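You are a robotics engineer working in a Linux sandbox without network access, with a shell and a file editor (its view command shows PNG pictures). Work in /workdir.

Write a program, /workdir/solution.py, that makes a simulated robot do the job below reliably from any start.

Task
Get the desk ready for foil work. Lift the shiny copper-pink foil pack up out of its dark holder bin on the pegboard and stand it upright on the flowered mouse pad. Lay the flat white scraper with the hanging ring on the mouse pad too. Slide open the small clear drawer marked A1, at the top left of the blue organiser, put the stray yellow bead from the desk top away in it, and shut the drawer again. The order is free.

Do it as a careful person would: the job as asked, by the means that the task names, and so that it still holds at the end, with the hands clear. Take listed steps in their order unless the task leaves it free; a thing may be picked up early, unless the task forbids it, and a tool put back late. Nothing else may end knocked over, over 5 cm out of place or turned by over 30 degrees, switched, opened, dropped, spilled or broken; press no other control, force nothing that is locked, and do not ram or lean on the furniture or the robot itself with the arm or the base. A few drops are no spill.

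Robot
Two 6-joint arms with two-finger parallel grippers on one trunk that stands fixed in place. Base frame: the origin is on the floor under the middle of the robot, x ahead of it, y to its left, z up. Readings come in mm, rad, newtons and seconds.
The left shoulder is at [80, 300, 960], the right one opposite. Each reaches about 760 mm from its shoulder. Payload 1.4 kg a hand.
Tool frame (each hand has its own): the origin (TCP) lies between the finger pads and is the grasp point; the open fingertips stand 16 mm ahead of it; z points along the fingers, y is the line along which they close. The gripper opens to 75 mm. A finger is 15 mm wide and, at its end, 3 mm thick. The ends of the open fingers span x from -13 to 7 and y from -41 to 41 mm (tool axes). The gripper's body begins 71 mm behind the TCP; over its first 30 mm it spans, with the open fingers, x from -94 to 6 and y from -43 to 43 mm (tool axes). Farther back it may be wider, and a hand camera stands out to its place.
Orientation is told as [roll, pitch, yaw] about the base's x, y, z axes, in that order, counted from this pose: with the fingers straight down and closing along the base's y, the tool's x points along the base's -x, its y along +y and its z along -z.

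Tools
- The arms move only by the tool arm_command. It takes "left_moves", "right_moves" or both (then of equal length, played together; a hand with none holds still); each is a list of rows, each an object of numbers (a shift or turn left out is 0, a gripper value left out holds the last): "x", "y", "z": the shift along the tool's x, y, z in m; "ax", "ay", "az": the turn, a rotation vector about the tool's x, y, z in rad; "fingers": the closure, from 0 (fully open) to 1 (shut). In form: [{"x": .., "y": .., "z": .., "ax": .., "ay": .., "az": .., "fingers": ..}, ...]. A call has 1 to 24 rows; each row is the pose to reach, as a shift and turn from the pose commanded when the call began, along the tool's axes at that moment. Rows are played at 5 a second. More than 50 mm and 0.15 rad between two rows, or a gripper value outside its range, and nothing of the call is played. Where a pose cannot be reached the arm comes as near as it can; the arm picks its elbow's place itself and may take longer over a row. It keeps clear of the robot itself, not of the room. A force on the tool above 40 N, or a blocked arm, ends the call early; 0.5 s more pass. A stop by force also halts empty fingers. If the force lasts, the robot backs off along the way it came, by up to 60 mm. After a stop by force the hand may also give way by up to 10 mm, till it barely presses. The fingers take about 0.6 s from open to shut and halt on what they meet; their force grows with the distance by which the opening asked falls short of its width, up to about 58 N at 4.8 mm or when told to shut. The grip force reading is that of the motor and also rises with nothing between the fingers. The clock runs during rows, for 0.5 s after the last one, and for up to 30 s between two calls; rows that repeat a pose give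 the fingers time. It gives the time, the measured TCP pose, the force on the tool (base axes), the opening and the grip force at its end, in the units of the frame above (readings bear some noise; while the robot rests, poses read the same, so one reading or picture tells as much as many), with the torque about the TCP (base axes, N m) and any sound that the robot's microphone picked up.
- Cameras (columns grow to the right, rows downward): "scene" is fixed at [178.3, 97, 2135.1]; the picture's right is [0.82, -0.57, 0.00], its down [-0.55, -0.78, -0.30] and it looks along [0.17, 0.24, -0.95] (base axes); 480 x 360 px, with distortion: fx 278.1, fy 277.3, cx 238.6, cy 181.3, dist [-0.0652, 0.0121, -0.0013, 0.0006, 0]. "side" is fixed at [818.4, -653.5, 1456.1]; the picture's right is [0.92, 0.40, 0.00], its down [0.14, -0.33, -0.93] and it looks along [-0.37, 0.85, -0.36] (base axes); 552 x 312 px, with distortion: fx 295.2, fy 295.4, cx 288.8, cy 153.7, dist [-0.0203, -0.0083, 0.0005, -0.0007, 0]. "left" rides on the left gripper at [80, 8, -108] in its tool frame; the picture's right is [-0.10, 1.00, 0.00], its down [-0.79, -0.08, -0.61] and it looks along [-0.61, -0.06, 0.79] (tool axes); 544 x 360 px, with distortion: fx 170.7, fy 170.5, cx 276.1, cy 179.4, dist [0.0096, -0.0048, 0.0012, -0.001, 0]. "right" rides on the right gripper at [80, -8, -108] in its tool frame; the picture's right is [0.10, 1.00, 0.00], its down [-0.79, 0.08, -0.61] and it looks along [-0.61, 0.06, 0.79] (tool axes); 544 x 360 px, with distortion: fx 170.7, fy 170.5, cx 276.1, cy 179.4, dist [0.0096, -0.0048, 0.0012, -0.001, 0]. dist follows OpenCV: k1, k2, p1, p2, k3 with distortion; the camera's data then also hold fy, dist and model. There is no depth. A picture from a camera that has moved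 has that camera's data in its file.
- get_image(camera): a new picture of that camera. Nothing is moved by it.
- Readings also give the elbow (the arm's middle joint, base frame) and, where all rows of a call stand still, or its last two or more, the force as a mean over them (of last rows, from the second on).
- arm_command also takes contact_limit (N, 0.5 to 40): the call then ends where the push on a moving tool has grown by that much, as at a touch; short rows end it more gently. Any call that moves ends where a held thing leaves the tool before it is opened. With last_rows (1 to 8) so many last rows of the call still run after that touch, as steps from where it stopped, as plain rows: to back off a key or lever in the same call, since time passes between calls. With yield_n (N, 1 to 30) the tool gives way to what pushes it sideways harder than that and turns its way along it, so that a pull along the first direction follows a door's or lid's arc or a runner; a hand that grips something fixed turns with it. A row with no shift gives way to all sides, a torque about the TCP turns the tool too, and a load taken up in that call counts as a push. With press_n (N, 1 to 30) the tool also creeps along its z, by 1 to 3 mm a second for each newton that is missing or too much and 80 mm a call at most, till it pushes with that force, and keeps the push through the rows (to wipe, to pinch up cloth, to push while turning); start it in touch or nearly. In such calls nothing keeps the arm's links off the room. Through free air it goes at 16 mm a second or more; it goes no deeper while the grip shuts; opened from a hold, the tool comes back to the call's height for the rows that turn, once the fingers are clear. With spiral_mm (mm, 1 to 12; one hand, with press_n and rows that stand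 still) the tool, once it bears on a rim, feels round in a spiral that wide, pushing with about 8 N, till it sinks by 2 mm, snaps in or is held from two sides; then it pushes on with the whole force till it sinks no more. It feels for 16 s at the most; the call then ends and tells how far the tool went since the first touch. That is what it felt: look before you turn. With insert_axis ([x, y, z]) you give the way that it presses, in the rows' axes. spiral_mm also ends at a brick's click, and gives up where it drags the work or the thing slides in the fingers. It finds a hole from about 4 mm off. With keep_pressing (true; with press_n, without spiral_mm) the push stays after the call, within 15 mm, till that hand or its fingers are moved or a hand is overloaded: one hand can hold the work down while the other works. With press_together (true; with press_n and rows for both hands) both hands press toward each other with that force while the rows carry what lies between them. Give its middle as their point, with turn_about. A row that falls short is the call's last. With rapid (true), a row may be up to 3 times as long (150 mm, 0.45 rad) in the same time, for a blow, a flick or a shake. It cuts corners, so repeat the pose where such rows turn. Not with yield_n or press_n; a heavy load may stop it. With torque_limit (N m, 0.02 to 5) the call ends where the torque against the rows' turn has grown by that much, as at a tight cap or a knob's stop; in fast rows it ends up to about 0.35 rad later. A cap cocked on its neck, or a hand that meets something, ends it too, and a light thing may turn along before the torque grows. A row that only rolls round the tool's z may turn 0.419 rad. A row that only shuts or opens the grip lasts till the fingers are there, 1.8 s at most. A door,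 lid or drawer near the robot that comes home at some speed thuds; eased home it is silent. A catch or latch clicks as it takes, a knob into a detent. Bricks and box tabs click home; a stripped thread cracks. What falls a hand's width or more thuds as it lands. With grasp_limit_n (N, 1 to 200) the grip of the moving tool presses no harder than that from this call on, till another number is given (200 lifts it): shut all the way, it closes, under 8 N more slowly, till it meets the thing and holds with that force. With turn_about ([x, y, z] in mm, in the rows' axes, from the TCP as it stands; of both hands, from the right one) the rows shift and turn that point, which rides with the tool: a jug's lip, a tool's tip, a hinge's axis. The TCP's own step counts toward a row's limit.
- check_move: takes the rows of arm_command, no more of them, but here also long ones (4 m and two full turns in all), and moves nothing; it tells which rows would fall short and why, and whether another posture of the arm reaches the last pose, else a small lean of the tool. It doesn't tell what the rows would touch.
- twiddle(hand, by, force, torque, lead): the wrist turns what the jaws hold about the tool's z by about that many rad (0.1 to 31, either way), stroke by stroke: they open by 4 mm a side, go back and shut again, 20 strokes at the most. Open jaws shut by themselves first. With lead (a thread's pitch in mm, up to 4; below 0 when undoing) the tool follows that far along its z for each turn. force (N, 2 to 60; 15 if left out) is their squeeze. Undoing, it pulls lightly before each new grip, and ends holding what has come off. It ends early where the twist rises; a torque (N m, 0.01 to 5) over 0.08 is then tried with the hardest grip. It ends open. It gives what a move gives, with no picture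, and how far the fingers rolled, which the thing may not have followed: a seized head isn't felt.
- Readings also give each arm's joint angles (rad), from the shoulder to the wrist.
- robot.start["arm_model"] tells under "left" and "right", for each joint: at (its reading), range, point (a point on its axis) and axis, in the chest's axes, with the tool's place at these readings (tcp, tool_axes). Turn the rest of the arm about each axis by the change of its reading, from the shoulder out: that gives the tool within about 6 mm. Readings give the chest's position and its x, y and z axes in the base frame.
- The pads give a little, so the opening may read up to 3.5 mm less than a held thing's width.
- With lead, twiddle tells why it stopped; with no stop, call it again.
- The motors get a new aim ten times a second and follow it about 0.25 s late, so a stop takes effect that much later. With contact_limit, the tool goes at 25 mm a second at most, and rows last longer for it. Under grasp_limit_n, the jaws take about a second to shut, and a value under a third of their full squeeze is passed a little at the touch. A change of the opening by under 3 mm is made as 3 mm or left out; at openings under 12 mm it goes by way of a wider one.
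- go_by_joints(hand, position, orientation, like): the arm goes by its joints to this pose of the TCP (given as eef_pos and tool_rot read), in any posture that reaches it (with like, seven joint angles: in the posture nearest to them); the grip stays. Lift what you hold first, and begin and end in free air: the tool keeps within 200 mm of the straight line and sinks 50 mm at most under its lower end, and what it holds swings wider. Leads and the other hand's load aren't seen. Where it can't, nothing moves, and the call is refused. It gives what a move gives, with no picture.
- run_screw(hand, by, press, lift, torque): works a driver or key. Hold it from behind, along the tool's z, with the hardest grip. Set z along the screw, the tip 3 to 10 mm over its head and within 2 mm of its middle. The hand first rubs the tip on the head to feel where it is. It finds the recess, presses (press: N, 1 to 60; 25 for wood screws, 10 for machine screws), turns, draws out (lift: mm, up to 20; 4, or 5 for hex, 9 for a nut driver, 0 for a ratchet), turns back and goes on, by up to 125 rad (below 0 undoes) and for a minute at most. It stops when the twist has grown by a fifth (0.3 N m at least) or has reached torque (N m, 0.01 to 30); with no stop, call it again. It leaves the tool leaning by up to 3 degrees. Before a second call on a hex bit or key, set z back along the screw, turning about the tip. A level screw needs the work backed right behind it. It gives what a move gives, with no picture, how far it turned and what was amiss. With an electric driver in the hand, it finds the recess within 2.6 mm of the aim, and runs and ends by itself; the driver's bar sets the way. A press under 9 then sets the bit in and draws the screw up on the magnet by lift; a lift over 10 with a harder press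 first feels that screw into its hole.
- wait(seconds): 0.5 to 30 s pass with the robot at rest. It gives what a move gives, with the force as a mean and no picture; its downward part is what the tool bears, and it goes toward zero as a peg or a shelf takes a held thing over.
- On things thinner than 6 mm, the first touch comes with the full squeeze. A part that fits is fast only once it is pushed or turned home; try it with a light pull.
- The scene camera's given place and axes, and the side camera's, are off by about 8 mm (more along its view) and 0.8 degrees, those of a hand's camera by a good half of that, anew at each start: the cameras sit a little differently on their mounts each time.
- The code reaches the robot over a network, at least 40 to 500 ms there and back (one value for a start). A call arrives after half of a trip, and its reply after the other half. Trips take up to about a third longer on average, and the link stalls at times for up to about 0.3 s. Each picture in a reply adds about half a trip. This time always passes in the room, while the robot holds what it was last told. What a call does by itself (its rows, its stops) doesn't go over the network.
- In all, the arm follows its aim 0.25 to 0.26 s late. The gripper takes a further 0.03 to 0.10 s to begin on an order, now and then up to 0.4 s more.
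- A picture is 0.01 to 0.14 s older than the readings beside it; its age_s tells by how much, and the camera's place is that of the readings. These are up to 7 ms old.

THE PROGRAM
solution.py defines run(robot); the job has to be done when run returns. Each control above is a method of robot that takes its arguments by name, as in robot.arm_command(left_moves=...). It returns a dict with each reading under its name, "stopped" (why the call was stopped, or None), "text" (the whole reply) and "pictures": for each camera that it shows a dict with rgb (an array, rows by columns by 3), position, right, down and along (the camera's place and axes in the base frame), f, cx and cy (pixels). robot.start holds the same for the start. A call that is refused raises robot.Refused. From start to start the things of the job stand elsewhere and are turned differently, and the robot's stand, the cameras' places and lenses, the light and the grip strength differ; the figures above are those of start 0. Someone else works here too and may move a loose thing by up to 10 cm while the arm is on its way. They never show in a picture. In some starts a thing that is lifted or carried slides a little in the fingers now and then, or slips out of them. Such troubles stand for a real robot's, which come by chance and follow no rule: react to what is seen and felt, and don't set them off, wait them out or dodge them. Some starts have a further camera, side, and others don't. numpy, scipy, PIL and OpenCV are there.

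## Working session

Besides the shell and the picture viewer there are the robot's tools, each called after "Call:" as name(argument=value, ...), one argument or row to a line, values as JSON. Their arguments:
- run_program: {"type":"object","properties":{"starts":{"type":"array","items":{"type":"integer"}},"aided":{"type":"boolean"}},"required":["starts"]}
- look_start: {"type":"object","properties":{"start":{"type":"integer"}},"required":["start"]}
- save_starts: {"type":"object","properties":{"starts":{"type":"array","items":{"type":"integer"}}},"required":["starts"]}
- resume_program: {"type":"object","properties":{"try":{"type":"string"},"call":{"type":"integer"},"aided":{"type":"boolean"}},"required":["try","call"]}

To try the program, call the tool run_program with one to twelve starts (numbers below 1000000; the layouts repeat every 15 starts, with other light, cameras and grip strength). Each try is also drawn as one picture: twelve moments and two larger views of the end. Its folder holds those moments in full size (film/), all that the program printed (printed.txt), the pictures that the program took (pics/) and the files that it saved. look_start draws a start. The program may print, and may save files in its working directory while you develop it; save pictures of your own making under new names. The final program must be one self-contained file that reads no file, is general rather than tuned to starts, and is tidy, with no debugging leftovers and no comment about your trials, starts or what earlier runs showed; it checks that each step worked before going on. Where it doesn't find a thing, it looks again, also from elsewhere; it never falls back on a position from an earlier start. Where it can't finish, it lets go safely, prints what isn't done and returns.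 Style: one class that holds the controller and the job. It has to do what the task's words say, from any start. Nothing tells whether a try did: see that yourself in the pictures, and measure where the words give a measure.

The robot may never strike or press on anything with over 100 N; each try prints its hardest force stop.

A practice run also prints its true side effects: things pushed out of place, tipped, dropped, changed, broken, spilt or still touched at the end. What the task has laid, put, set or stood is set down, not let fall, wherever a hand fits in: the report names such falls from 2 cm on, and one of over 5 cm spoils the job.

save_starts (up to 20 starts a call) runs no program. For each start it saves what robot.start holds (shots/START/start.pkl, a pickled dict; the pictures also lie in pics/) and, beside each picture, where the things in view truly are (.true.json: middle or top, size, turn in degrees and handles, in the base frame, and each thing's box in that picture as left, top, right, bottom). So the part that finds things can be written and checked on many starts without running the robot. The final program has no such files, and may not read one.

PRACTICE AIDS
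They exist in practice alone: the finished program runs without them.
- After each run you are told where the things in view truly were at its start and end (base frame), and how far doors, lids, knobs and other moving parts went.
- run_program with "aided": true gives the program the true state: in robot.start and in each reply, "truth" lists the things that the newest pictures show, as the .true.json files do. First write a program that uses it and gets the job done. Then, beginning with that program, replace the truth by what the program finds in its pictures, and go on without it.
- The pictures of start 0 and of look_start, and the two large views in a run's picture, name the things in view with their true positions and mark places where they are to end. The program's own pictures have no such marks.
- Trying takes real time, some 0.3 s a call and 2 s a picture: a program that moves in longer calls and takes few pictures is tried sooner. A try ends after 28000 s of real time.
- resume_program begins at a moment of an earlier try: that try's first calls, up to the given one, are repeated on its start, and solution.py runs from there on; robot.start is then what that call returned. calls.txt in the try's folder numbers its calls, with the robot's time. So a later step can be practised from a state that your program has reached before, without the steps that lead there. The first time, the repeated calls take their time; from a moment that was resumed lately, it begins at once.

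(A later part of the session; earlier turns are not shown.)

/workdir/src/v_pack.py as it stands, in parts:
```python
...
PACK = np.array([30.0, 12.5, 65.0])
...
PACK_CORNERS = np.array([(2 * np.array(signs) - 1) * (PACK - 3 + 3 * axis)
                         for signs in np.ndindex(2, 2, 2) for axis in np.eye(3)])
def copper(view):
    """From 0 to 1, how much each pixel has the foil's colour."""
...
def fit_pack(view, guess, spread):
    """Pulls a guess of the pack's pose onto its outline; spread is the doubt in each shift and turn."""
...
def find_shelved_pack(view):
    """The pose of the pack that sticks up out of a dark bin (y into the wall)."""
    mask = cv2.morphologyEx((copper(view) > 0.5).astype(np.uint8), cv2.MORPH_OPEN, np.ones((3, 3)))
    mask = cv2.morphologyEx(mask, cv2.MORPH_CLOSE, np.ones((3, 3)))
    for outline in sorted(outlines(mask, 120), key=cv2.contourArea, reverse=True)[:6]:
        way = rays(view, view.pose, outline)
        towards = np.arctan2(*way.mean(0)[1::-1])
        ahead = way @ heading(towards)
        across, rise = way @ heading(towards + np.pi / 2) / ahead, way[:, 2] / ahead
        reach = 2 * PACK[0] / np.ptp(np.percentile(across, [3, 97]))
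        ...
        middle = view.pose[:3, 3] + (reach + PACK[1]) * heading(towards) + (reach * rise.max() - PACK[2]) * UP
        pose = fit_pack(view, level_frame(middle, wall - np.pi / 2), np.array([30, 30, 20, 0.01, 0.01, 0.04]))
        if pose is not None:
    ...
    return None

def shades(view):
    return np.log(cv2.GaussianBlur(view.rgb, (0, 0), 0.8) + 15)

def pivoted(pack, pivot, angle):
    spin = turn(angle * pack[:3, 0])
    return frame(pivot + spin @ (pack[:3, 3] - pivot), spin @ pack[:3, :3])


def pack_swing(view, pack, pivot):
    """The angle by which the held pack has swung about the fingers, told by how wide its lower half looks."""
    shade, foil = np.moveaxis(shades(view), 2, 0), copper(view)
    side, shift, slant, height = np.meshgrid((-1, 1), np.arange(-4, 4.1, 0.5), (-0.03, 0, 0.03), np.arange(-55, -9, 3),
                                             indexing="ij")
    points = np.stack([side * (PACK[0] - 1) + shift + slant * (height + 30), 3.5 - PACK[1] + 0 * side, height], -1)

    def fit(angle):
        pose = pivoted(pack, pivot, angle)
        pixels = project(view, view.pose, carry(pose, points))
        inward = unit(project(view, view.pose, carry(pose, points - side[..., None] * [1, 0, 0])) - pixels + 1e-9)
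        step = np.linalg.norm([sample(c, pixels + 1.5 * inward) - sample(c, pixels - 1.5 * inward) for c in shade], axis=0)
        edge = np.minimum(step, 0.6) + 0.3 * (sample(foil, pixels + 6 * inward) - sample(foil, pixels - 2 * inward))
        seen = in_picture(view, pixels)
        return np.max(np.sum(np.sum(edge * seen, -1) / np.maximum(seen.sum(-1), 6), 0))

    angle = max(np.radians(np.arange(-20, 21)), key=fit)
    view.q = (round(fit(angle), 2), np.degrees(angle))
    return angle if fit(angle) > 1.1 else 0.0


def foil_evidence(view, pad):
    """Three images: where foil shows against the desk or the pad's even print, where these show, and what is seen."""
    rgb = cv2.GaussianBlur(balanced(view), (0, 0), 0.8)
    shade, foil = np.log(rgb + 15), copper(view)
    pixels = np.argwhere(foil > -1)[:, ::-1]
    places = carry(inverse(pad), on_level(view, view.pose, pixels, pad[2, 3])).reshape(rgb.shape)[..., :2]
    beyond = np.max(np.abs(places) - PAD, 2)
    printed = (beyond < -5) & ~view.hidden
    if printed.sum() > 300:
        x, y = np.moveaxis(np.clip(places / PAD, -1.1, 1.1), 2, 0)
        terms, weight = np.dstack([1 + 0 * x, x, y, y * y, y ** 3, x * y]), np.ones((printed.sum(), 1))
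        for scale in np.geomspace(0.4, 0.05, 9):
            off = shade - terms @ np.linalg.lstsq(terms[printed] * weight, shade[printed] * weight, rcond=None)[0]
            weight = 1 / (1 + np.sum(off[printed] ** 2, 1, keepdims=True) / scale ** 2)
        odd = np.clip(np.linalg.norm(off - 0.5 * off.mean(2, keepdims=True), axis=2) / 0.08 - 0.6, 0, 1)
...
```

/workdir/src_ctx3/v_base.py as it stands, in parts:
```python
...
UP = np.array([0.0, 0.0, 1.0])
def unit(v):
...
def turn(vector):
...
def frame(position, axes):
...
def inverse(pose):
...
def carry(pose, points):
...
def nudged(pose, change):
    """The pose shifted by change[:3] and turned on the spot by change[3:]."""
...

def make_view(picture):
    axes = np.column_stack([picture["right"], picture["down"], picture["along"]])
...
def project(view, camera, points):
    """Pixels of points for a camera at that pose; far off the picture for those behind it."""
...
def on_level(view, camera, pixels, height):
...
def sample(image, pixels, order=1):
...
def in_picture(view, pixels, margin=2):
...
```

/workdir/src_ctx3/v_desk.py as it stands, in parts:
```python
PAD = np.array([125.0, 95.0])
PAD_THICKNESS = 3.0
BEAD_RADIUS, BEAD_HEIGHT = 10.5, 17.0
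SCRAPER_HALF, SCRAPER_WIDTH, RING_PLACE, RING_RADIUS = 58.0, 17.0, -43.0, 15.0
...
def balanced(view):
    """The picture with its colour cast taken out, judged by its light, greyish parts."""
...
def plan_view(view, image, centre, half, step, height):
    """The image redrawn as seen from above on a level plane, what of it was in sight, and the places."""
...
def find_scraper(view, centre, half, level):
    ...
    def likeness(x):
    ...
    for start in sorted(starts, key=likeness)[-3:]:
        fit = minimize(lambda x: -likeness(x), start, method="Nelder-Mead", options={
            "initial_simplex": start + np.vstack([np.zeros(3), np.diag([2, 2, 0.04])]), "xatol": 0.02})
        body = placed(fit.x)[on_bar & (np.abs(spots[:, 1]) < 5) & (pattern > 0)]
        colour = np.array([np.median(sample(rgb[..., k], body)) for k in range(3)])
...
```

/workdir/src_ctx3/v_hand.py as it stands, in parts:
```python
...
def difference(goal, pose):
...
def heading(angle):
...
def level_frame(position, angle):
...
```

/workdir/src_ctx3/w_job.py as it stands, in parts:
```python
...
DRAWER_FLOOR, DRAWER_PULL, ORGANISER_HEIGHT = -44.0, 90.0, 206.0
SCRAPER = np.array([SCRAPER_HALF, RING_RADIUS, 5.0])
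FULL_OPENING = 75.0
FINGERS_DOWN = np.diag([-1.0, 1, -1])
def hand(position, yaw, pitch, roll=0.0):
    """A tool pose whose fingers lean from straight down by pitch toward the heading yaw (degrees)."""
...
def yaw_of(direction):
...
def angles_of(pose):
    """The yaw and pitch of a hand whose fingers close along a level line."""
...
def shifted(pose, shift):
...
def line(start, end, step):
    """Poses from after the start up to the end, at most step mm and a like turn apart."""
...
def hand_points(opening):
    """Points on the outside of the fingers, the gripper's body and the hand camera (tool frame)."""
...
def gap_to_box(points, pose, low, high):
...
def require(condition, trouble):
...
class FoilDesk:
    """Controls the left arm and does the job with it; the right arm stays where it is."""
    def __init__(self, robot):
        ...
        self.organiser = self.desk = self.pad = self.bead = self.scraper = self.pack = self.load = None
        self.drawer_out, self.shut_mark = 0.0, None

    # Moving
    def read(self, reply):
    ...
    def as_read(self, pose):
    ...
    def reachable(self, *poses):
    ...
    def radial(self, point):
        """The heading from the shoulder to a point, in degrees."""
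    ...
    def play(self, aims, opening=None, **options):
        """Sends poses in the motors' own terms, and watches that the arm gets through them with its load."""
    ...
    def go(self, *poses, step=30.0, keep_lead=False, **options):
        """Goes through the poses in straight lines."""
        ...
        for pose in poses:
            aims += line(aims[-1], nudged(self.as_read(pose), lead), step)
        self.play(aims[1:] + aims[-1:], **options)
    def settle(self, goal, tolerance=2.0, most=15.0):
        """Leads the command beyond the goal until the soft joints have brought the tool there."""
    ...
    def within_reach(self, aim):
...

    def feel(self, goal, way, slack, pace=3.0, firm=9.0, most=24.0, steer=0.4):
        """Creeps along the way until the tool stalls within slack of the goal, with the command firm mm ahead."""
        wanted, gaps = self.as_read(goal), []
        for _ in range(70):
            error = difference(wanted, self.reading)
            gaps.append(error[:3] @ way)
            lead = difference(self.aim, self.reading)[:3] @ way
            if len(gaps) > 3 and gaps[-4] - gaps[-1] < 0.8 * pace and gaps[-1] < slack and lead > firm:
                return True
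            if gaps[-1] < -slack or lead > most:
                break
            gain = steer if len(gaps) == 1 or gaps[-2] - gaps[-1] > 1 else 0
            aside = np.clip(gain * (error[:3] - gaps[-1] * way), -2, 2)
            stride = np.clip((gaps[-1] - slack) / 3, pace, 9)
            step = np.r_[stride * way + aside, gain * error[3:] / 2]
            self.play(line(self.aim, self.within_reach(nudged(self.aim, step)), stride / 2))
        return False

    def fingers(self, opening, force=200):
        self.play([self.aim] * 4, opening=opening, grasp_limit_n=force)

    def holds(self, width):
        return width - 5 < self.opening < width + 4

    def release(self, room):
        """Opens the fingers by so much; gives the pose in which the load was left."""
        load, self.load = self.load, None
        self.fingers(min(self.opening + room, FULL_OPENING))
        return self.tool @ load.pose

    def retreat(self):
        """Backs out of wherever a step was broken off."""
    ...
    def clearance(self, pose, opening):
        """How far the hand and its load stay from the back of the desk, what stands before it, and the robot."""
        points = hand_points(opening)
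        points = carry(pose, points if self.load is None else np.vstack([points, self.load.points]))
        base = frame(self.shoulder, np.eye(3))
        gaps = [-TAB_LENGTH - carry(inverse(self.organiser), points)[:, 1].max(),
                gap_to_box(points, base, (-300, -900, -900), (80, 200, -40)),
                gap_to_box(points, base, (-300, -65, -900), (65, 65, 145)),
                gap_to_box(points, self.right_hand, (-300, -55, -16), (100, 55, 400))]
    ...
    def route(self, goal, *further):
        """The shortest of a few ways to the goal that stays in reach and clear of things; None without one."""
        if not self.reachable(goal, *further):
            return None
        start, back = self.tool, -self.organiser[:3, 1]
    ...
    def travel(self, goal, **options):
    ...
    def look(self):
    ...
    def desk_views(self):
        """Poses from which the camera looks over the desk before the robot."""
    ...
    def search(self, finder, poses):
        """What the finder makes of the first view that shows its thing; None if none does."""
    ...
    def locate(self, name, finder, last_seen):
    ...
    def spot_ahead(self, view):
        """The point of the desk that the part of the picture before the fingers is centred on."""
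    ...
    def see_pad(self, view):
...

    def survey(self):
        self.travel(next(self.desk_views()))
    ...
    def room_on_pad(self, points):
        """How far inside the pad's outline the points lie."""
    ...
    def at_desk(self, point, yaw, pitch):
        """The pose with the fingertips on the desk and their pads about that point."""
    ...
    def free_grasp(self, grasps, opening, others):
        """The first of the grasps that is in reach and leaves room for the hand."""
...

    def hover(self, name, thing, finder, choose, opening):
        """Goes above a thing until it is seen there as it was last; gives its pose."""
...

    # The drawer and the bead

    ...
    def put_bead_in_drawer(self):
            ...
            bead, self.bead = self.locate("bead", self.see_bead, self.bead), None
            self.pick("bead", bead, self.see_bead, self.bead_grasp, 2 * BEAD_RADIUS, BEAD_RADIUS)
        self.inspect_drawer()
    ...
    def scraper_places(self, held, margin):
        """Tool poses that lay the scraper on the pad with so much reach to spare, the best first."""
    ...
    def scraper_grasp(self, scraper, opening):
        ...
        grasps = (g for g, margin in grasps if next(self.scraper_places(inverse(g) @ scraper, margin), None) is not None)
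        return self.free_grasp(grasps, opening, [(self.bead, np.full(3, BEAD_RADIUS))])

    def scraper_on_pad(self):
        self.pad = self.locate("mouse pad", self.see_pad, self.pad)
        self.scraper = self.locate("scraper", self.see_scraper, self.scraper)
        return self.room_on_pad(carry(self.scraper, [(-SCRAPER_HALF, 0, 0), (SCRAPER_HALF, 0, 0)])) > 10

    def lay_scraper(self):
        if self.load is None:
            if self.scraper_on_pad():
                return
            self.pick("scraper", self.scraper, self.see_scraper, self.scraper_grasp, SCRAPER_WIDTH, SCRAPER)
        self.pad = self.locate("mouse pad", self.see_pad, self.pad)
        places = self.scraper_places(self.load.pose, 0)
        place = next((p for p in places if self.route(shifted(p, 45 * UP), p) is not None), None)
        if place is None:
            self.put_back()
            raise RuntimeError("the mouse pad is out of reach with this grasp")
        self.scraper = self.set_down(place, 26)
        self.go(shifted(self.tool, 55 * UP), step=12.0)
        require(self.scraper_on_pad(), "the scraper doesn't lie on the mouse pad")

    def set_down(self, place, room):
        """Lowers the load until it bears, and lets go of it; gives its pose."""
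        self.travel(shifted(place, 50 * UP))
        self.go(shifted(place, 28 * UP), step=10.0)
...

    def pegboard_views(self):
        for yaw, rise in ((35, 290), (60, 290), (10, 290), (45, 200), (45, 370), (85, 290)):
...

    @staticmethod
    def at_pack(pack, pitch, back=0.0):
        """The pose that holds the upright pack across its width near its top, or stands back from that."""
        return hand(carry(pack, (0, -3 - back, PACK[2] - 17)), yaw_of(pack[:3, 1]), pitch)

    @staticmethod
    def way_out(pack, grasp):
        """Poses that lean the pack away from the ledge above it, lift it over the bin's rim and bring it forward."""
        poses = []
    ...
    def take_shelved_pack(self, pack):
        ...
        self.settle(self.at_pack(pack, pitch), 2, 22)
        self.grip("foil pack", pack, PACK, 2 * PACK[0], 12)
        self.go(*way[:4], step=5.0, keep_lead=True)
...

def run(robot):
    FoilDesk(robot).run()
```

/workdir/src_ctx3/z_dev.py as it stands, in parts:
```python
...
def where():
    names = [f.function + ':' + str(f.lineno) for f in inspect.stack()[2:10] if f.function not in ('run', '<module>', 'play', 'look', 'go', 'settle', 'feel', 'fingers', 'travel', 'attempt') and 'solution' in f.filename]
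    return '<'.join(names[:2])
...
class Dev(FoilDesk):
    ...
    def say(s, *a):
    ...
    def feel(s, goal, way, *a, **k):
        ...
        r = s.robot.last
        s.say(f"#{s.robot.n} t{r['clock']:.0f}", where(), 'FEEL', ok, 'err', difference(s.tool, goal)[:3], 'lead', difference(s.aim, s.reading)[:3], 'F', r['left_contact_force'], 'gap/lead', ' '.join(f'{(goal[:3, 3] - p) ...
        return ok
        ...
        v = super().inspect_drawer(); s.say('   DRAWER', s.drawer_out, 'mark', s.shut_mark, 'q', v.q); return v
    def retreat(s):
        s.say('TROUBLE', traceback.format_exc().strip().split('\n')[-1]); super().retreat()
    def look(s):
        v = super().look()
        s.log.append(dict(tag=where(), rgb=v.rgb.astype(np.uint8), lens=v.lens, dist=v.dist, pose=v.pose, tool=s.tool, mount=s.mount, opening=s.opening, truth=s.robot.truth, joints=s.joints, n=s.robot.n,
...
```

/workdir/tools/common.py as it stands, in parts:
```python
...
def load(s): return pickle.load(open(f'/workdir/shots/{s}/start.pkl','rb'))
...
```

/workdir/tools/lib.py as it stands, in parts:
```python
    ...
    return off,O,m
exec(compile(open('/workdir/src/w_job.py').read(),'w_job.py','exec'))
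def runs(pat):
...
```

View /workdir/v/a.png

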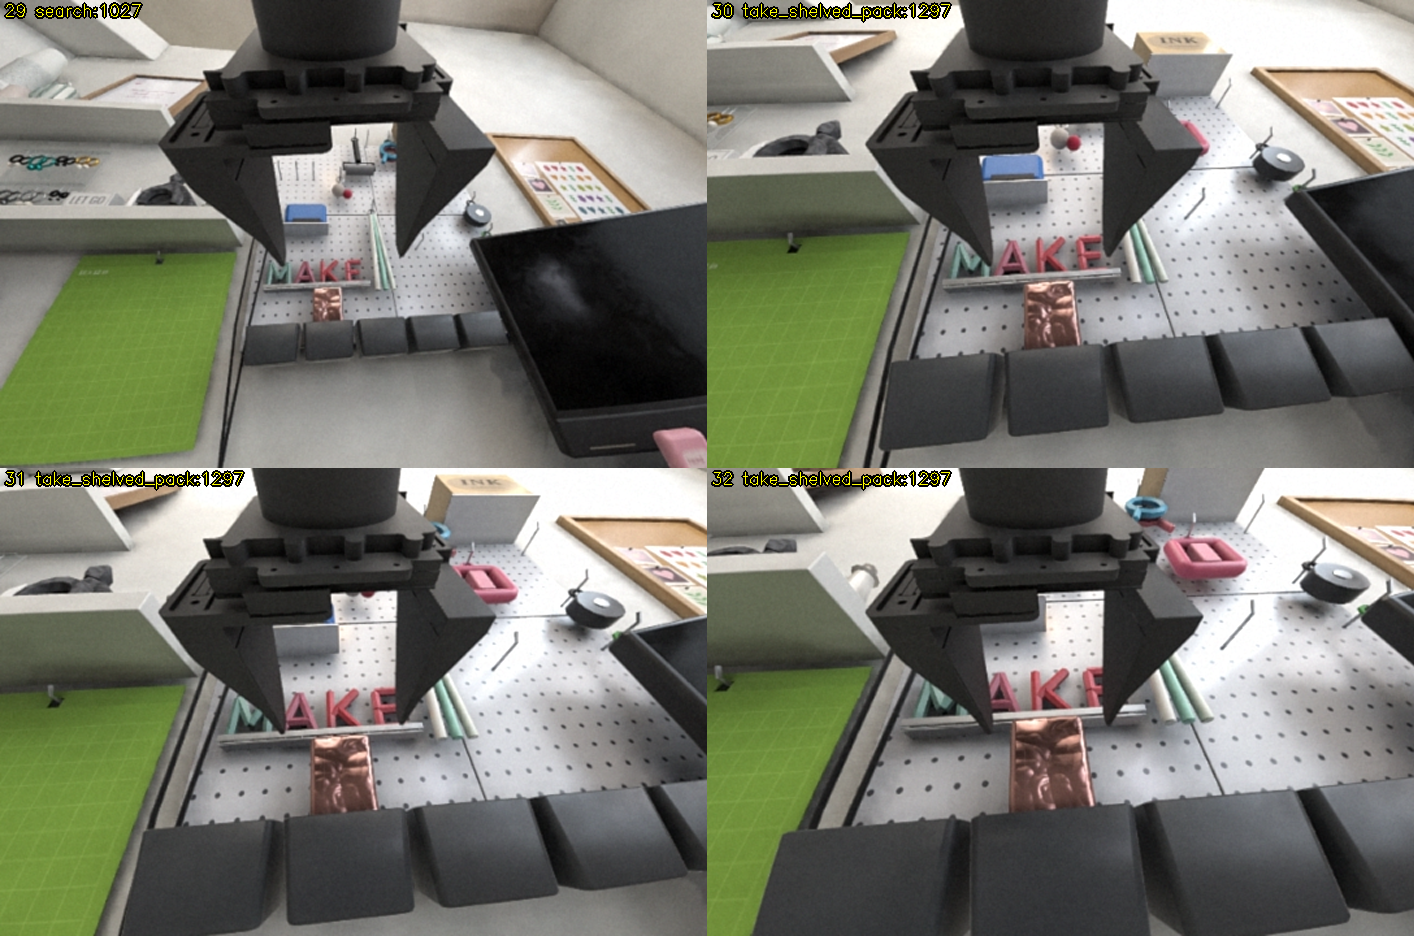

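```bash
cd /workdir; python - <<'E'
import re
def sub(s,a,b):
    assert s.count(a)==1,(s.count(a),a); return s.replace(a,b)
def between(s,a,b,new):
    i=s.index(a); j=s.index(b,i) if b else len(s); return s[:i]+new+s[j:]

p='src/v_pack.py'; s=open(p).read()
s=sub(s,"[30, 30, 20, 0.01, 0.01, 0.04]","[30, 30, 20, 0.01, 0.01, 0.003]")
s=between(s,"def shades(view):",None,'''def pivoted(pack, pivot, angle):
    spin = turn(angle * pack[:3, 0])
    return frame(pivot + spin @ (pack[:3, 3] - pivot), spin @ pack[:3, :3])


def pack_swing(view, pack, pivot):
    """The angle by which the held pack has swung about the fingers, told by how wide its lower half looks."""
    shades, foil = cv2.split(np.log(cv2.GaussianBlur(view.rgb, (0, 0), 0.8) + 15)), copper(view)
    side, shift, slant, height = np.meshgrid(
        (-1, 1), np.arange(-4, 4.1, 0.5), (-0.03, 0, 0.03), np.arange(-55, -9, 3), indexing="ij")
    points = np.stack([side * (PACK[0] - 1) + shift + slant * (height + 30), 3.5 - PACK[1] + 0 * side, height], -1)

    def fit(angle):
        pose = pivoted(pack, pivot, angle)
        pixels = project(view, view.pose, carry(pose, points))
        inward = unit(project(view, view.pose, carry(pose, points - side[..., None] * [1, 0, 0])) - pixels + 1e-9)
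        steps = [sample(shade, pixels + 1.5 * inward) - sample(shade, pixels - 1.5 * inward) for shade in shades]
        edge = np.minimum(np.linalg.norm(steps, axis=0), 0.6)
        edge += 0.3 * (sample(foil, pixels + 6 * inward) - sample(foil, pixels - 2 * inward))
        seen = in_picture(view, pixels)
        return np.max(np.sum(np.sum(edge * seen, -1) / np.maximum(seen.sum(-1), 6), 0))

    angle = max(np.radians(np.arange(-20, 21)), key=fit)
    view.q = (round(fit(angle), 2), np.degrees(angle))
    return angle if fit(angle) > 1.1 else 0.0


def foil_evidence(view, pad):
    """Three images: where foil shows against the desk or the pad's print, where these show, and what is in sight."""
    rgb = cv2.GaussianBlur(balanced(view), (0, 0), 0.8)
    shade, foil = np.log(rgb + 15), copper(view)
    pixels = np.argwhere(np.ones_like(foil))[:, ::-1]
    places = carry(inverse(pad), on_level(view, view.pose, pixels, pad[2, 3])).reshape(rgb.shape)[..., :2]
    beyond = np.max(np.abs(places) - PAD, 2)
    printed = (beyond < -5) & ~view.hidden
    if printed.sum() > 300:
        x, y = np.moveaxis(np.clip(places / PAD, -1.1, 1.1), 2, 0)
        terms, weight = np.dstack([np.ones_like(x), x, y, y * y, y ** 3, x * y]), np.ones((printed.sum(), 1))
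        for scale in np.geomspace(0.4, 0.05, 9):
            off = shade - terms @ np.linalg.lstsq(terms[printed] * weight, shade[printed] * weight, rcond=None)[0]
            weight = 1 / (1 + np.sum(off[printed] ** 2, 1, keepdims=True) / scale ** 2)
        odd = np.clip(np.linalg.norm(off - 0.5 * off.mean(2, keepdims=True), axis=2) / 0.08 - 0.6, 0, 1)
        petals = rgb[..., 0] > 0.9 * np.percentile(rgb[..., 0], 88)
        foil = np.where(beyond < 6, foil * odd * ~petals, foil)
    foil = cv2.morphologyEx(foil.astype(np.float32), cv2.MORPH_OPEN, np.ones((3, 3)))
    foil = cv2.morphologyEx(foil, cv2.MORPH_CLOSE, np.ones((9, 9)))
    bare = (np.ptp(rgb, axis=2) < 0.16 * (rgb[..., 1] + 30)) & (rgb[..., 1] > 0.4 * np.percentile(rgb, 85))
    ground = (1 - foil) * np.where(bare | (beyond < 8), 1, 0.4)
    return (np.dstack([foil, ground, np.ones_like(foil)]) * ~view.hidden[..., None]).astype(np.float32)


def silhouette_score(view, evidence, pose):
    """How well the pack's outline at that pose is filled with foil and has the desk or the pad around it."""
    sums = []
    for corners in (PACK_CORNERS, PACK_CORNERS + 10 * np.sign(PACK_CORNERS)):
        pixels = project(view, view.pose, carry(pose, corners))
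        if not in_picture(view, pixels, -150).all():
            return 0.0
        hull = cv2.convexHull((16 * pixels).round().astype(np.int32))
        mask = cv2.fillConvexPoly(np.zeros(view.hidden.shape, np.uint8), hull, 1, shift=4)
        totals = np.array(cv2.mean(evidence, mask)[:3]) * cv2.countNonZero(mask)
        sums.append(np.r_[totals, cv2.contourArea(hull) / 256])
    inside, around = (part / max(part[2], 0.75 * part[3], 1) for part in (sums[0], sums[1] - sums[0]))
    return inside[0] + around[1] - 1


def find_loose_pack(view, centre, desk, pad):
    """The pose of the pack where it stands, lies flat or lies on its side, on the desk or on the pad."""
    evidence, found = foil_evidence(view, pad), []
    for posture in (np.eye(3), turn([np.pi / 2, 0, 0]), turn([0, np.pi / 2, 0])):
        height = desk + PAD_THICKNESS / 2 + np.abs(posture[2]) @ PACK

        def placed(x):
            return frame((x[0], x[1], height), turn(x[2] * UP) @ posture)

        def miss(x):
            return -silhouette_score(view, evidence, placed(x))

        foil, seen, places = plan_view(view, evidence[..., 0], centre, 320, 4.0, height)
        blobs = cv2.GaussianBlur(foil * seen, (0, 0), 6) - cv2.GaussianBlur(foil * seen, (0, 0), 16)
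        peaks = np.argwhere((blobs == cv2.dilate(blobs, np.ones((15, 15)))) & (blobs > 0.1))
        starts = [np.r_[places[r, c, :2], angle] for r, c in peaks for angle in np.arange(12) * np.pi / 12]
        for start in sorted(starts, key=miss)[:3]:
            fit = polish(miss, start, (12, 12, 0.2))
            found.append((-fit.fun, placed(fit.x)))
    score, pose = max(found, key=lambda f: f[0], default=(0, None))
    view.q = (round(score, 2), pose)
    return pose if score > 0.5 else None
''')
open(p,'w').write(s)

p='src/v_base.py'; s=open(p).read()
s=sub(s,"def make_view(picture):",'''def polish(cost, start, steps):
    simplex = start + np.vstack([np.zeros(len(steps)), np.diag(steps)])
    return minimize(cost, start, method="Nelder-Mead", options={"initial_simplex": simplex, "xatol": 0.02})


def make_view(picture):''')
open(p,'w').write(s)

p='src/v_desk.py'; s=open(p).read()
s=between(s,'        fit = minimize(lambda x: -likeness(x)',"        body = placed(fit.x)","        fit = polish(lambda x: -likeness(x), start, (2, 2, 0.04))\n")
open(p,'w').write(s)

p='src/w_job.py'; s=open(p).read()
s=sub(s,'''SCRAPER = np.array([SCRAPER_HALF, RING_RADIUS, 5.0])
''','''# Also in the organiser's frame: where the plotter's side of the desk begins, and a bare spot to rest things on.
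PLOTTER_SIDE, SPARE_SPOT = np.array([-310.0, 0, -40]), np.array([-90.0, -240, 0])
# Half sizes, and the squeeze in newtons for small hard things and for the foil.
BEAD, SCRAPER = np.array([BEAD_RADIUS, BEAD_RADIUS, BEAD_HEIGHT / 2]), np.array([SCRAPER_HALF, RING_RADIUS, 4.0])
FIRM_GRIP, LIGHT_GRIP = 25, 12
''')
s=sub(s,'''        self.drawer_out, self.shut_mark = 0.0, None
''','''        self.drawer_out, self.shut_mark, self.pack_shelved = 0.0, None, True
''')
s=sub(s,"aims += line(aims[-1], nudged(self.as_read(pose), lead), step)","aims += line(aims[-1], self.within_reach(nudged(self.as_read(pose), lead)), step)")
s=between(s,"    def feel(self","    def fingers(self",'''    def feel(self, goal, way, slack, pace=3.0, firm=9.0, most=24.0, steer=0.4):
        """Creeps along the way until the tool stalls; gives how far short of the goal, or infinity without a stall.

        Within slack of the goal the command has to be firm mm ahead for that, and farther off most mm."""
        wanted, gaps = self.as_read(goal), []
        for _ in range(70):
            error = difference(wanted, self.reading)
            gaps.append(error[:3] @ way)
            lead = difference(self.aim, self.reading)[:3] @ way
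            stalled = len(gaps) > 3 and gaps[-4] - gaps[-1] < 0.8 * pace
            if lead > most or (stalled and gaps[-1] < slack and lead > firm):
                return gaps[-1]
            if gaps[-1] < -slack:
                break
            gain = steer if len(gaps) == 1 or gaps[-2] - gaps[-1] > 1 else 0
            aside = np.clip(gain * (error[:3] - gaps[-1] * way), -2, 2)
            stride = np.clip((gaps[-1] - slack) / 3, pace, 9)
            step = np.r_[stride * way + aside, gain * error[3:] / 2]
            self.play(line(self.aim, self.within_reach(nudged(self.aim, step)), stride / 2))
        return np.inf

    def ease_off(self, rise):
        """Takes the downward push off what the tool rests on, and lifts it by a little."""
        height = self.reading[2, 3] + rise
        self.play(line(self.aim, shifted(self.aim, (self.reading[2, 3] - self.aim[2, 3] - 3) * UP), 6.0))
        for _ in range(10 if rise else 0):
            if self.reading[2, 3] < height:
                self.play([shifted(self.aim, 2 * UP)])

''')
s=sub(s,'''                gap_to_box(points, base, (-300, -900, -900), (80, 200, -40)),
''','''                gap_to_box(points, self.organiser, PLOTTER_SIDE - 900, PLOTTER_SIDE),
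                gap_to_box(points, base, (-300, -900, -900), (80, 200, -40)),
''')
s=sub(s,"        if not self.reachable(goal, *further):\n","        if not self.reachable(goal, *further) or self.clearance(goal, self.opening) < 0:\n")
s=sub(s,'''    def survey(self):''','''    def see_pack(self, view):
        pad = self.see_pad(view)
        return find_loose_pack(view, self.spot_ahead(view), self.desk, self.pad if pad is None else pad)

    def locate_pad(self):
        self.pad = self.locate("mouse pad", self.see_pad, self.pad)

    def survey(self):''')
s=between(s,"    def hover(self","    # The drawer and the bead",'''    def hover(self, name, thing, finder, choose, opening, height=50):
        """Goes above a thing until it is seen there as it was last; gives its pose."""
        self.fingers(FULL_OPENING)
        for _ in range(5):
            self.travel(shifted(choose(thing, opening), height * UP))
            last, thing = thing, finder(self.look())
            if thing is None:
                thing = self.locate(name, finder, last)
            elif np.linalg.norm(thing[:3, 3] - last[:3, 3]) < 12:
                return thing
        raise RuntimeError(f"the {name} isn't where it was seen")

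    def pick(self, name, thing, finder, choose, width, half, rise):
        """Grasps a low thing with the fingertips that high over the desk, and lifts it."""
        opening = width + 26
        thing = self.hover(name, thing, finder, choose, opening)
        grasp = choose(thing, opening)
        self.travel(shifted(grasp, 26 * UP), opening=opening)
        self.settle(shifted(grasp, 26 * UP), 3)
        require(self.feel(grasp, -UP, 10) < 10, f"the fingers didn't reach the desk beside the {name}")
        self.desk += self.tool[2, 3] - grasp[2, 3]
        seen = finder(self.look())
        thing = thing if seen is None else seen
        grasp = self.at_desk(thing[:3, 3], *angles_of(grasp))
        require(np.linalg.norm(difference(grasp, self.tool)[:3]) < 14, f"the {name} isn't between the fingers")
        self.settle(shifted(grasp, UP), 3)
        self.ease_off(rise)
        self.grip(name, thing, half, width, FIRM_GRIP)
        self.go(shifted(self.tool, 50 * UP), step=12.0)

    def grip(self, name, thing, half, width, force):
        held = inverse(self.tool) @ thing
        held[1, 3] = 0
        self.fingers(0, force)
        require(self.holds(width), f"the fingers missed the {name}")
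        corners = (2 * np.array(list(np.ndindex(2, 2, 2))) - 1) * half
        self.load = SimpleNamespace(name=name, width=width, pose=held, corners=corners, taken=self.tool)

    def set_down(self, place):
        """Lowers the load until it bears, wherever it has slid to in the fingers, and lets go; gives its pose."""
        self.travel(shifted(place, 55 * UP))
        self.settle(shifted(place, 50 * UP), 6)
        gap = self.feel(place, -UP, 12, firm=13.0)
        require(gap < 42, f"the {self.load.name} didn't come to rest")
        self.play([shifted(self.aim, 8 * UP)])
        return shifted(self.release(26), -gap * UP)

    def back_away(self):
        """Takes the open fingers away from what they have set down."""
        tool = self.tool
        away = unit(0.5 * UP - tool[:3, 2])
        self.go(shifted(tool, 40 * away), shifted(tool, 105 * away), step=8.0)

    def set_aside(self):
        """Rests the load, the way up that it was found, on a bare spot of the desk close to the robot."""
        point = np.r_[carry(self.organiser, SPARE_SPOT)[:2], self.desk]
        pose = hand(np.zeros(3), self.radial(point), angles_of(self.load.taken)[1])
        corners = carry(pose @ self.load.pose, self.load.corners)
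        thing = self.set_down(shifted(pose, point - np.r_[corners.mean(0)[:2], corners[:, 2].min()]))
        self.back_away()
        return thing

''')
s=sub(s,"np.vstack([points, self.load.points]))","np.vstack([points, carry(self.load.pose, self.load.corners)]))")
s=sub(s,'''        points = carry(pose, points if self.load is None else np.vstack([points, carry(self.load.pose, self.load.corners)]))
''','''        if self.load is not None:
            points = np.vstack([points, carry(self.load.pose, self.load.corners)])
        points = carry(pose, points)
''')
s=sub(s,"self.bead_grasp, 2 * BEAD_RADIUS, BEAD_RADIUS)","self.bead_grasp, 2 * BEAD_RADIUS, BEAD, 2.5)")
s=sub(s,"[(self.bead, np.full(3, BEAD_RADIUS))]","[(self.bead, BEAD)]")
s=between(s,"    def scraper_on_pad(self):","    def pegboard_views(self)",'''    def scraper_on_pad(self):
        self.locate_pad()
        self.scraper = self.locate("scraper", self.see_scraper, self.scraper)
        return self.room_on_pad(carry(self.scraper, [(-SCRAPER_HALF, 0, 0), (SCRAPER_HALF, 0, 0)])) > 10

    def lay_scraper(self):
        if self.load is None:
            if self.scraper_on_pad():
                return
            self.pick("scraper", self.scraper, self.see_scraper, self.scraper_grasp, SCRAPER_GRIP, SCRAPER, 0)
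        self.locate_pad()
        places = self.scraper_places(self.load.pose, 0)
        place = next((p for p in places if self.route(shifted(p, 55 * UP), p) is not None), None)
        if place is None:
            self.scraper = self.set_aside()
            raise RuntimeError("the mouse pad is out of reach with this grasp")
        self.scraper = self.set_down(place)
        self.go(shifted(self.tool, 55 * UP), step=12.0)
        require(self.scraper_on_pad(), "the scraper doesn't lie on the mouse pad")

    # The foil pack

''')
s=between(s,'''    @staticmethod
    def at_pack''','''    @staticmethod
    def way_out''','''    @staticmethod
    def at_pack(pack, pitch, back=0.0):
        """The pose that holds the upright pack as low as leaves the camera above its foot, or stands back from it."""
        lowest = carry(hand(np.zeros(3), 0, pitch), hand_points(0))[:, 2].min()
        height = max(PACK[2] - 36, 11 - PACK[2] - lowest)
        return hand(carry(pack, (0, -3 - back, height)), yaw_of(pack[:3, 1]), pitch)

''')
s=between(s,'        self.grip("foil pack", pack, PACK, 2 * PACK[0], 12)',None,'''        self.grip("foil pack", pack, PACK, 2 * PACK[0], LIGHT_GRIP)
        self.go(*way[:4], step=5.0, keep_lead=True)
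        self.settle(way[3], 3, 26)
        self.go(*way[4:], step=8.0, keep_lead=True)
        self.pack_shelved = False
        self.go(hand(self.shoulder + 300 * heading(np.radians(15)) + 280 * UP, 15, pitch))
        swing = pack_swing(self.look(), self.tool @ self.load.pose, self.tool[:3, 3])
        self.load.pose = pivoted(self.load.pose, np.zeros(3), max(swing - np.clip(swing, -0.05, 0.05), -0.12))

    def pack_grasp(self, pack, opening):
        """A standing pack is taken by its top; a lying one by its far end if that is in reach, else by its middle."""
        if pack[2, 2] > 0.7:
            grasps = [hand(carry(pack, (0, 0, PACK[2] - 30)), yaw_of(pack[:3, 0]) + swing, pitch)
                      for pitch in (40, 55, 15) for swing in (0, 180, 90, 270)]
        else:
            rise = (2 * np.abs(pack[2, :3]) @ PACK - 21) * UP
            grasps = [shifted(self.at_desk(carry(pack, (0, 0, sign * end)), yaw_of(sign * pack[:3, 2]), pitch), rise)
                      for end, pitch in ((36, -15), (38, -10), (0, 15), (0, 30), (-15, 45)) for sign in (1, -1)]
        return self.free_grasp(grasps, opening, [(self.scraper, SCRAPER)])

    def take_loose_pack(self):
        pack, self.pack = self.pack, None
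        pack = self.hover("foil pack", pack, self.see_pack, self.pack_grasp, FULL_OPENING, 75)
        grasp = self.pack_grasp(pack, FULL_OPENING)
        yaw, pitch = angles_of(grasp)
        if pack[:3, 2] @ heading(np.radians(yaw)) < -0.7:
            pack = pack @ np.diag([1, -1, -1, 1])
        self.travel(shifted(grasp, 55 * UP))
        self.settle(shifted(grasp, 55 * UP))
        self.go(shifted(grasp, 8 * UP), step=5.0, keep_lead=True)
        self.settle(grasp, 3)
        self.grip("foil pack", pack, PACK, 2 * PACK[np.abs(grasp[:3, 1] @ pack[:3, :3]).argmax()], LIGHT_GRIP)
        self.go(shifted(grasp, 30 * UP), hand(grasp[:3, 3] + 150 * UP, yaw, max(pitch, 30)), step=12.0)

    def pack_place(self):
        """The tool pose that stands the pack on the pad with the most room around it."""
        yaw, best = angles_of(inverse(self.load.pose))[0], None
        for x, y, swing in np.ndindex(7, 5, 5):
            point = carry(self.pad, (25.0 * x - 75, 22.0 * y - 44, PACK[2]))
            pack = level_frame(point, np.radians(self.radial(point) - yaw + 20 * (swing - 2)))
            pose, corners = pack @ inverse(self.load.pose), carry(pack, PACK_CORNERS)
            room = min(self.room_on_pad(corners), self.clearance(pose, FULL_OPENING))
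            if self.scraper is not None:
                room = min(room, gap_to_box(corners, self.scraper, -SCRAPER, SCRAPER),
                           gap_to_box(carry(pose, hand_points(60)), self.scraper, -SCRAPER, SCRAPER) + 15)
            score = min(room, 50) - 3 * abs(swing - 2)
            if (room > 5 and (best is None or score > best[0])
                    and self.reachable(shifted(pose, -25 * UP), shifted(pose, 55 * UP))):
                best = score, pose
        require(best is not None, "no free part of the mouse pad is in reach")
        return best[1]

    def pack_on_pad(self):
        self.locate_pad()
        return self.pack[2, 2] > 0.9 and self.room_on_pad(carry(self.pack, PACK_CORNERS)) > 0

    def stand_pack(self):
        if self.load is None:
            self.fingers(FULL_OPENING)
            self.locate_pad()
            shelved = self.search(find_shelved_pack, self.pegboard_views()) if self.pack_shelved else None
            if shelved is not None:
                self.take_shelved_pack(shelved)
            else:
                self.pack = self.locate("foil pack", self.see_pack, self.pack)
                if self.pack_on_pad():
                    return
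                self.take_loose_pack()
        if self.load.pose[2, 2] > 0:
            self.pack = self.set_aside()
            self.take_loose_pack()
        require(self.load.pose[2, 2] < 0, "the foil pack can't be stood up with this grasp")
        pack = self.set_down(self.pack_place())
        self.back_away()
        self.pack = level_frame(pack[:3, 3], np.arctan2(pack[1, 0], pack[0, 0]))
        seen = fit_pack(self.look(), self.pack, np.array([10, 10, 6, 0.02, 0.02, 0.1]))
        require(seen is not None, "the foil pack isn't seen standing")
        require(self.pack_on_pad(), "the foil pack stands beside the mouse pad")

    # The job

    def tried(self, step):
        try:
            step()
        except (RuntimeError, ValueError, cv2.error, self.robot.Refused) as trouble:
            print(f"{step.__name__}: {trouble}")
            return False
        return True

    def attempt(self, step, tries=5):
        """Does a step, backing out and beginning it anew when it goes wrong; True if it worked."""
        if self.load is not None:
            return False
        for _ in range(tries):
            if self.tried(step):
                return True
            self.tried(self.retreat)
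        if self.load is not None:
            self.tried(self.set_aside)
        return False

    def withdraw(self):
        self.travel(next(self.desk_views()))

    def run(self):
        if not self.attempt(self.calibrate, 3):
            print("Not done: the whole job, as the organiser wasn't found.")
            return
        self.attempt(self.survey)
        bead = self.attempt(self.open_drawer) and self.attempt(self.put_bead_in_drawer)
        drawer = self.attempt(self.shut_drawer)
        self.attempt(self.lay_scraper)
        pack = self.attempt(self.stand_pack)
        scraper = self.attempt(self.lay_scraper, 2)
        self.attempt(self.withdraw, 2)
        parts = {"the bead in drawer A1": bead, "drawer A1 shut": drawer,
                 "the scraper on the mouse pad": scraper, "the foil pack upright on the mouse pad": pack}
        missing = [part for part, done in parts.items() if not done]
        print(f"Not done: {', '.join(missing)}." if missing else "The desk is ready.")


def run(robot):
    FoilDesk(robot).run()
''')
s=sub(s,"FIRM_GRIP, LIGHT_GRIP = 25, 12\n","FIRM_GRIP, LIGHT_GRIP = 25, 12\nSCRAPER_GRIP = 20.0\n")
open(p,'w').write(s)

p='src/z_dev.py'; s=open(p).read()
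s=sub(s,"""    def retreat(s):
        s.say('TROUBLE', traceback.format_exc().strip().split('\\n')[-1]); super().retreat()
""","""    def tried(s, step):
        def wrapped():
            try: step()
            except Exception as e:
                s.say('TROUBLE', step.__name__, repr(e), '' if isinstance(e, RuntimeError) else traceback.format_exc()); raise
        wrapped.__name__ = step.__name__
        return super().tried(wrapped)
""")
s=sub(s,"'FEEL', ok,","'FEEL', round(ok, 1),")
s=sub(s,"'travel', 'attempt')","'travel', 'attempt', 'tried', 'wrapped')")
s=sub(s,"def run(robot):\n    d = Dev","""_swing = pack_swing
def pack_swing(view, *a):
    r = _swing(view, *a); print('swing', view.q, file=open('extra.txt', 'a')); return r


def run(robot):
    d = Dev""")
open(p,'w').write(s)
E
cat > build.sh <<'E'
#!/bin/bash
cd /workdir/src
if [ "$1" = final ]; then cat v_base.py v_org.py v_hand.py v_desk.py v_pack.py w_job.py | grep -v '^ *view\.q = ' > ../solution.py
else cat v_base.py v_org.py v_hand.py v_desk.py v_pack.py w_job.py z_dev.py > ../solution.py; fi
cd ..; python -m py_compile solution.py && wc -l solution.py
E
./build.sh final; awk 'length>120{print FILENAME":"FNR": "length}' src/[vw]_*.py; python -m pyflakes solution.py 2>&1 | head
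```

```text
1500 solution.py
src/v_org.py:156: 126
src/w_job.py:147: 122
src/w_job.py:560: 121
src/w_job.py:590: 121
python3.13: No module named pyflakes
```

```bash
cd /workdir && ls && cat build.sh && wc -l src/*.py && cat src/v_base.py
```

```text
__pycache__
build.sh
exp
pics
runs
shots
solution.py
src
src_ctx3
start0
tools
v
#!/bin/bash
cd /workdir/src
if [ "$1" = final ]; then cat v_base.py v_org.py v_hand.py v_desk.py v_pack.py w_job.py | grep -v '^ *view\.q = ' > ../solution.py
else cat v_base.py v_org.py v_hand.py v_desk.py v_pack.py w_job.py z_dev.py > ../solution.py; fi
cd ..; python -m py_compile solution.py && wc -l solution.py
  100 src/v_base.py
  168 src/v_desk.py
  125 src/v_hand.py
  161 src/v_org.py
  184 src/v_pack.py
  770 src/w_job.py
   85 src/z_dev.py
 1593 total
from types import SimpleNamespace

import cv2
import numpy as np
from scipy.ndimage import map_coordinates
from scipy.optimize import least_squares, minimize
from scipy.spatial.transform import Rotation

UP = np.array([0.0, 0.0, 1.0])


def unit(v):
    return v / np.linalg.norm(v, axis=-1, keepdims=True)


def turn(vector):
    return Rotation.from_rotvec(vector).as_matrix()


def turn_of(matrix):
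    return Rotation.from_matrix(matrix).as_rotvec()


def frame(position, axes):
    pose = np.eye(4)
    pose[:3, :3], pose[:3, 3] = axes, position
    return pose


def inverse(pose):
    return frame(-pose[:3, :3].T @ pose[:3, 3], pose[:3, :3].T)


def carry(pose, points):
    return np.asarray(points, float) @ pose[:3, :3].T + pose[:3, 3]


def nudged(pose, change):
    """The pose shifted by change[:3] and turned on the spot by change[3:]."""
    return frame(pose[:3, 3] + change[:3], turn(change[3:]) @ pose[:3, :3])


def polish(cost, start, steps):
    simplex = start + np.vstack([np.zeros(len(steps)), np.diag(steps)])
    return minimize(cost, start, method="Nelder-Mead", options={"initial_simplex": simplex, "xatol": 0.02})


def make_view(picture):
    axes = np.column_stack([picture["right"], picture["down"], picture["along"]])
    lens = np.array([[picture["f"], 0, picture["cx"]],
                     [0, picture.get("fy", picture["f"]), picture["cy"]], [0, 0, 1]])
    return SimpleNamespace(
        rgb=np.asarray(picture["rgb"], np.float32), lens=lens,
        dist=np.asarray(picture.get("dist", np.zeros(5)), float),
        pose=frame(picture["position"], Rotation.from_matrix(axes).as_matrix()))


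def project(view, camera, points):
    """Pixels of points for a camera at that pose; far off the picture for those behind it."""
    local = carry(inverse(camera), points)
    depth = np.maximum(local[..., 2], 1e-3)
    x, y = np.clip(local[..., 0] / depth, -3, 3), np.clip(local[..., 1] / depth, -3, 3)
    k1, k2, p1, p2, k3 = view.dist
    r2 = x * x + y * y
    gain = 1 + r2 * (k1 + r2 * (k2 + r2 * k3))
    u = x * gain + 2 * p1 * x * y + p2 * (r2 + 2 * x * x)
    v = y * gain + 2 * p2 * x * y + p1 * (r2 + 2 * y * y)
    pixels = np.stack([u, v], -1) * view.lens[[0, 1], [0, 1]] + view.lens[:2, 2]
    return np.where(((r2 < 4.6) & (local[..., 2] > 5))[..., None], pixels, -1000 + 100 * np.stack([x, y], -1))


def rays(view, camera, pixels):
    flat = cv2.undistortPoints(np.asarray(pixels, float).reshape(-1, 1, 2), view.lens, view.dist)[:, 0]
    return unit(np.column_stack([flat, np.ones(len(flat))])) @ camera[:3, :3].T


def on_level(view, camera, pixels, height):
    way = rays(view, camera, pixels)
    return camera[:3, 3] + way * ((height - camera[2, 3]) / np.minimum(way[:, 2:], -1e-3))


def sample(image, pixels, order=1):
    return map_coordinates(image, [pixels[..., 1], pixels[..., 0]], order=order, mode="nearest")


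def in_picture(view, pixels, margin=2):
    size = np.array(view.rgb.shape[1::-1])
    return np.all((pixels >= margin) & (pixels <= size - 1 - margin), -1)


def outlines(mask, least):
    found = cv2.findContours(mask.astype(np.uint8), cv2.RETR_CCOMP, cv2.CHAIN_APPROX_NONE)
    return [c for c, links in zip(found[0], found[1][0] if found[0] else [])
            if links[3] < 0 and cv2.contourArea(c) >= least]


def normals(view, camera, points, tangents):
    pixels = project(view, camera, points)
    along = unit(project(view, camera, points + tangents) - pixels + 1e-9)
    return pixels, along[:, ::-1] * [1, -1]
```

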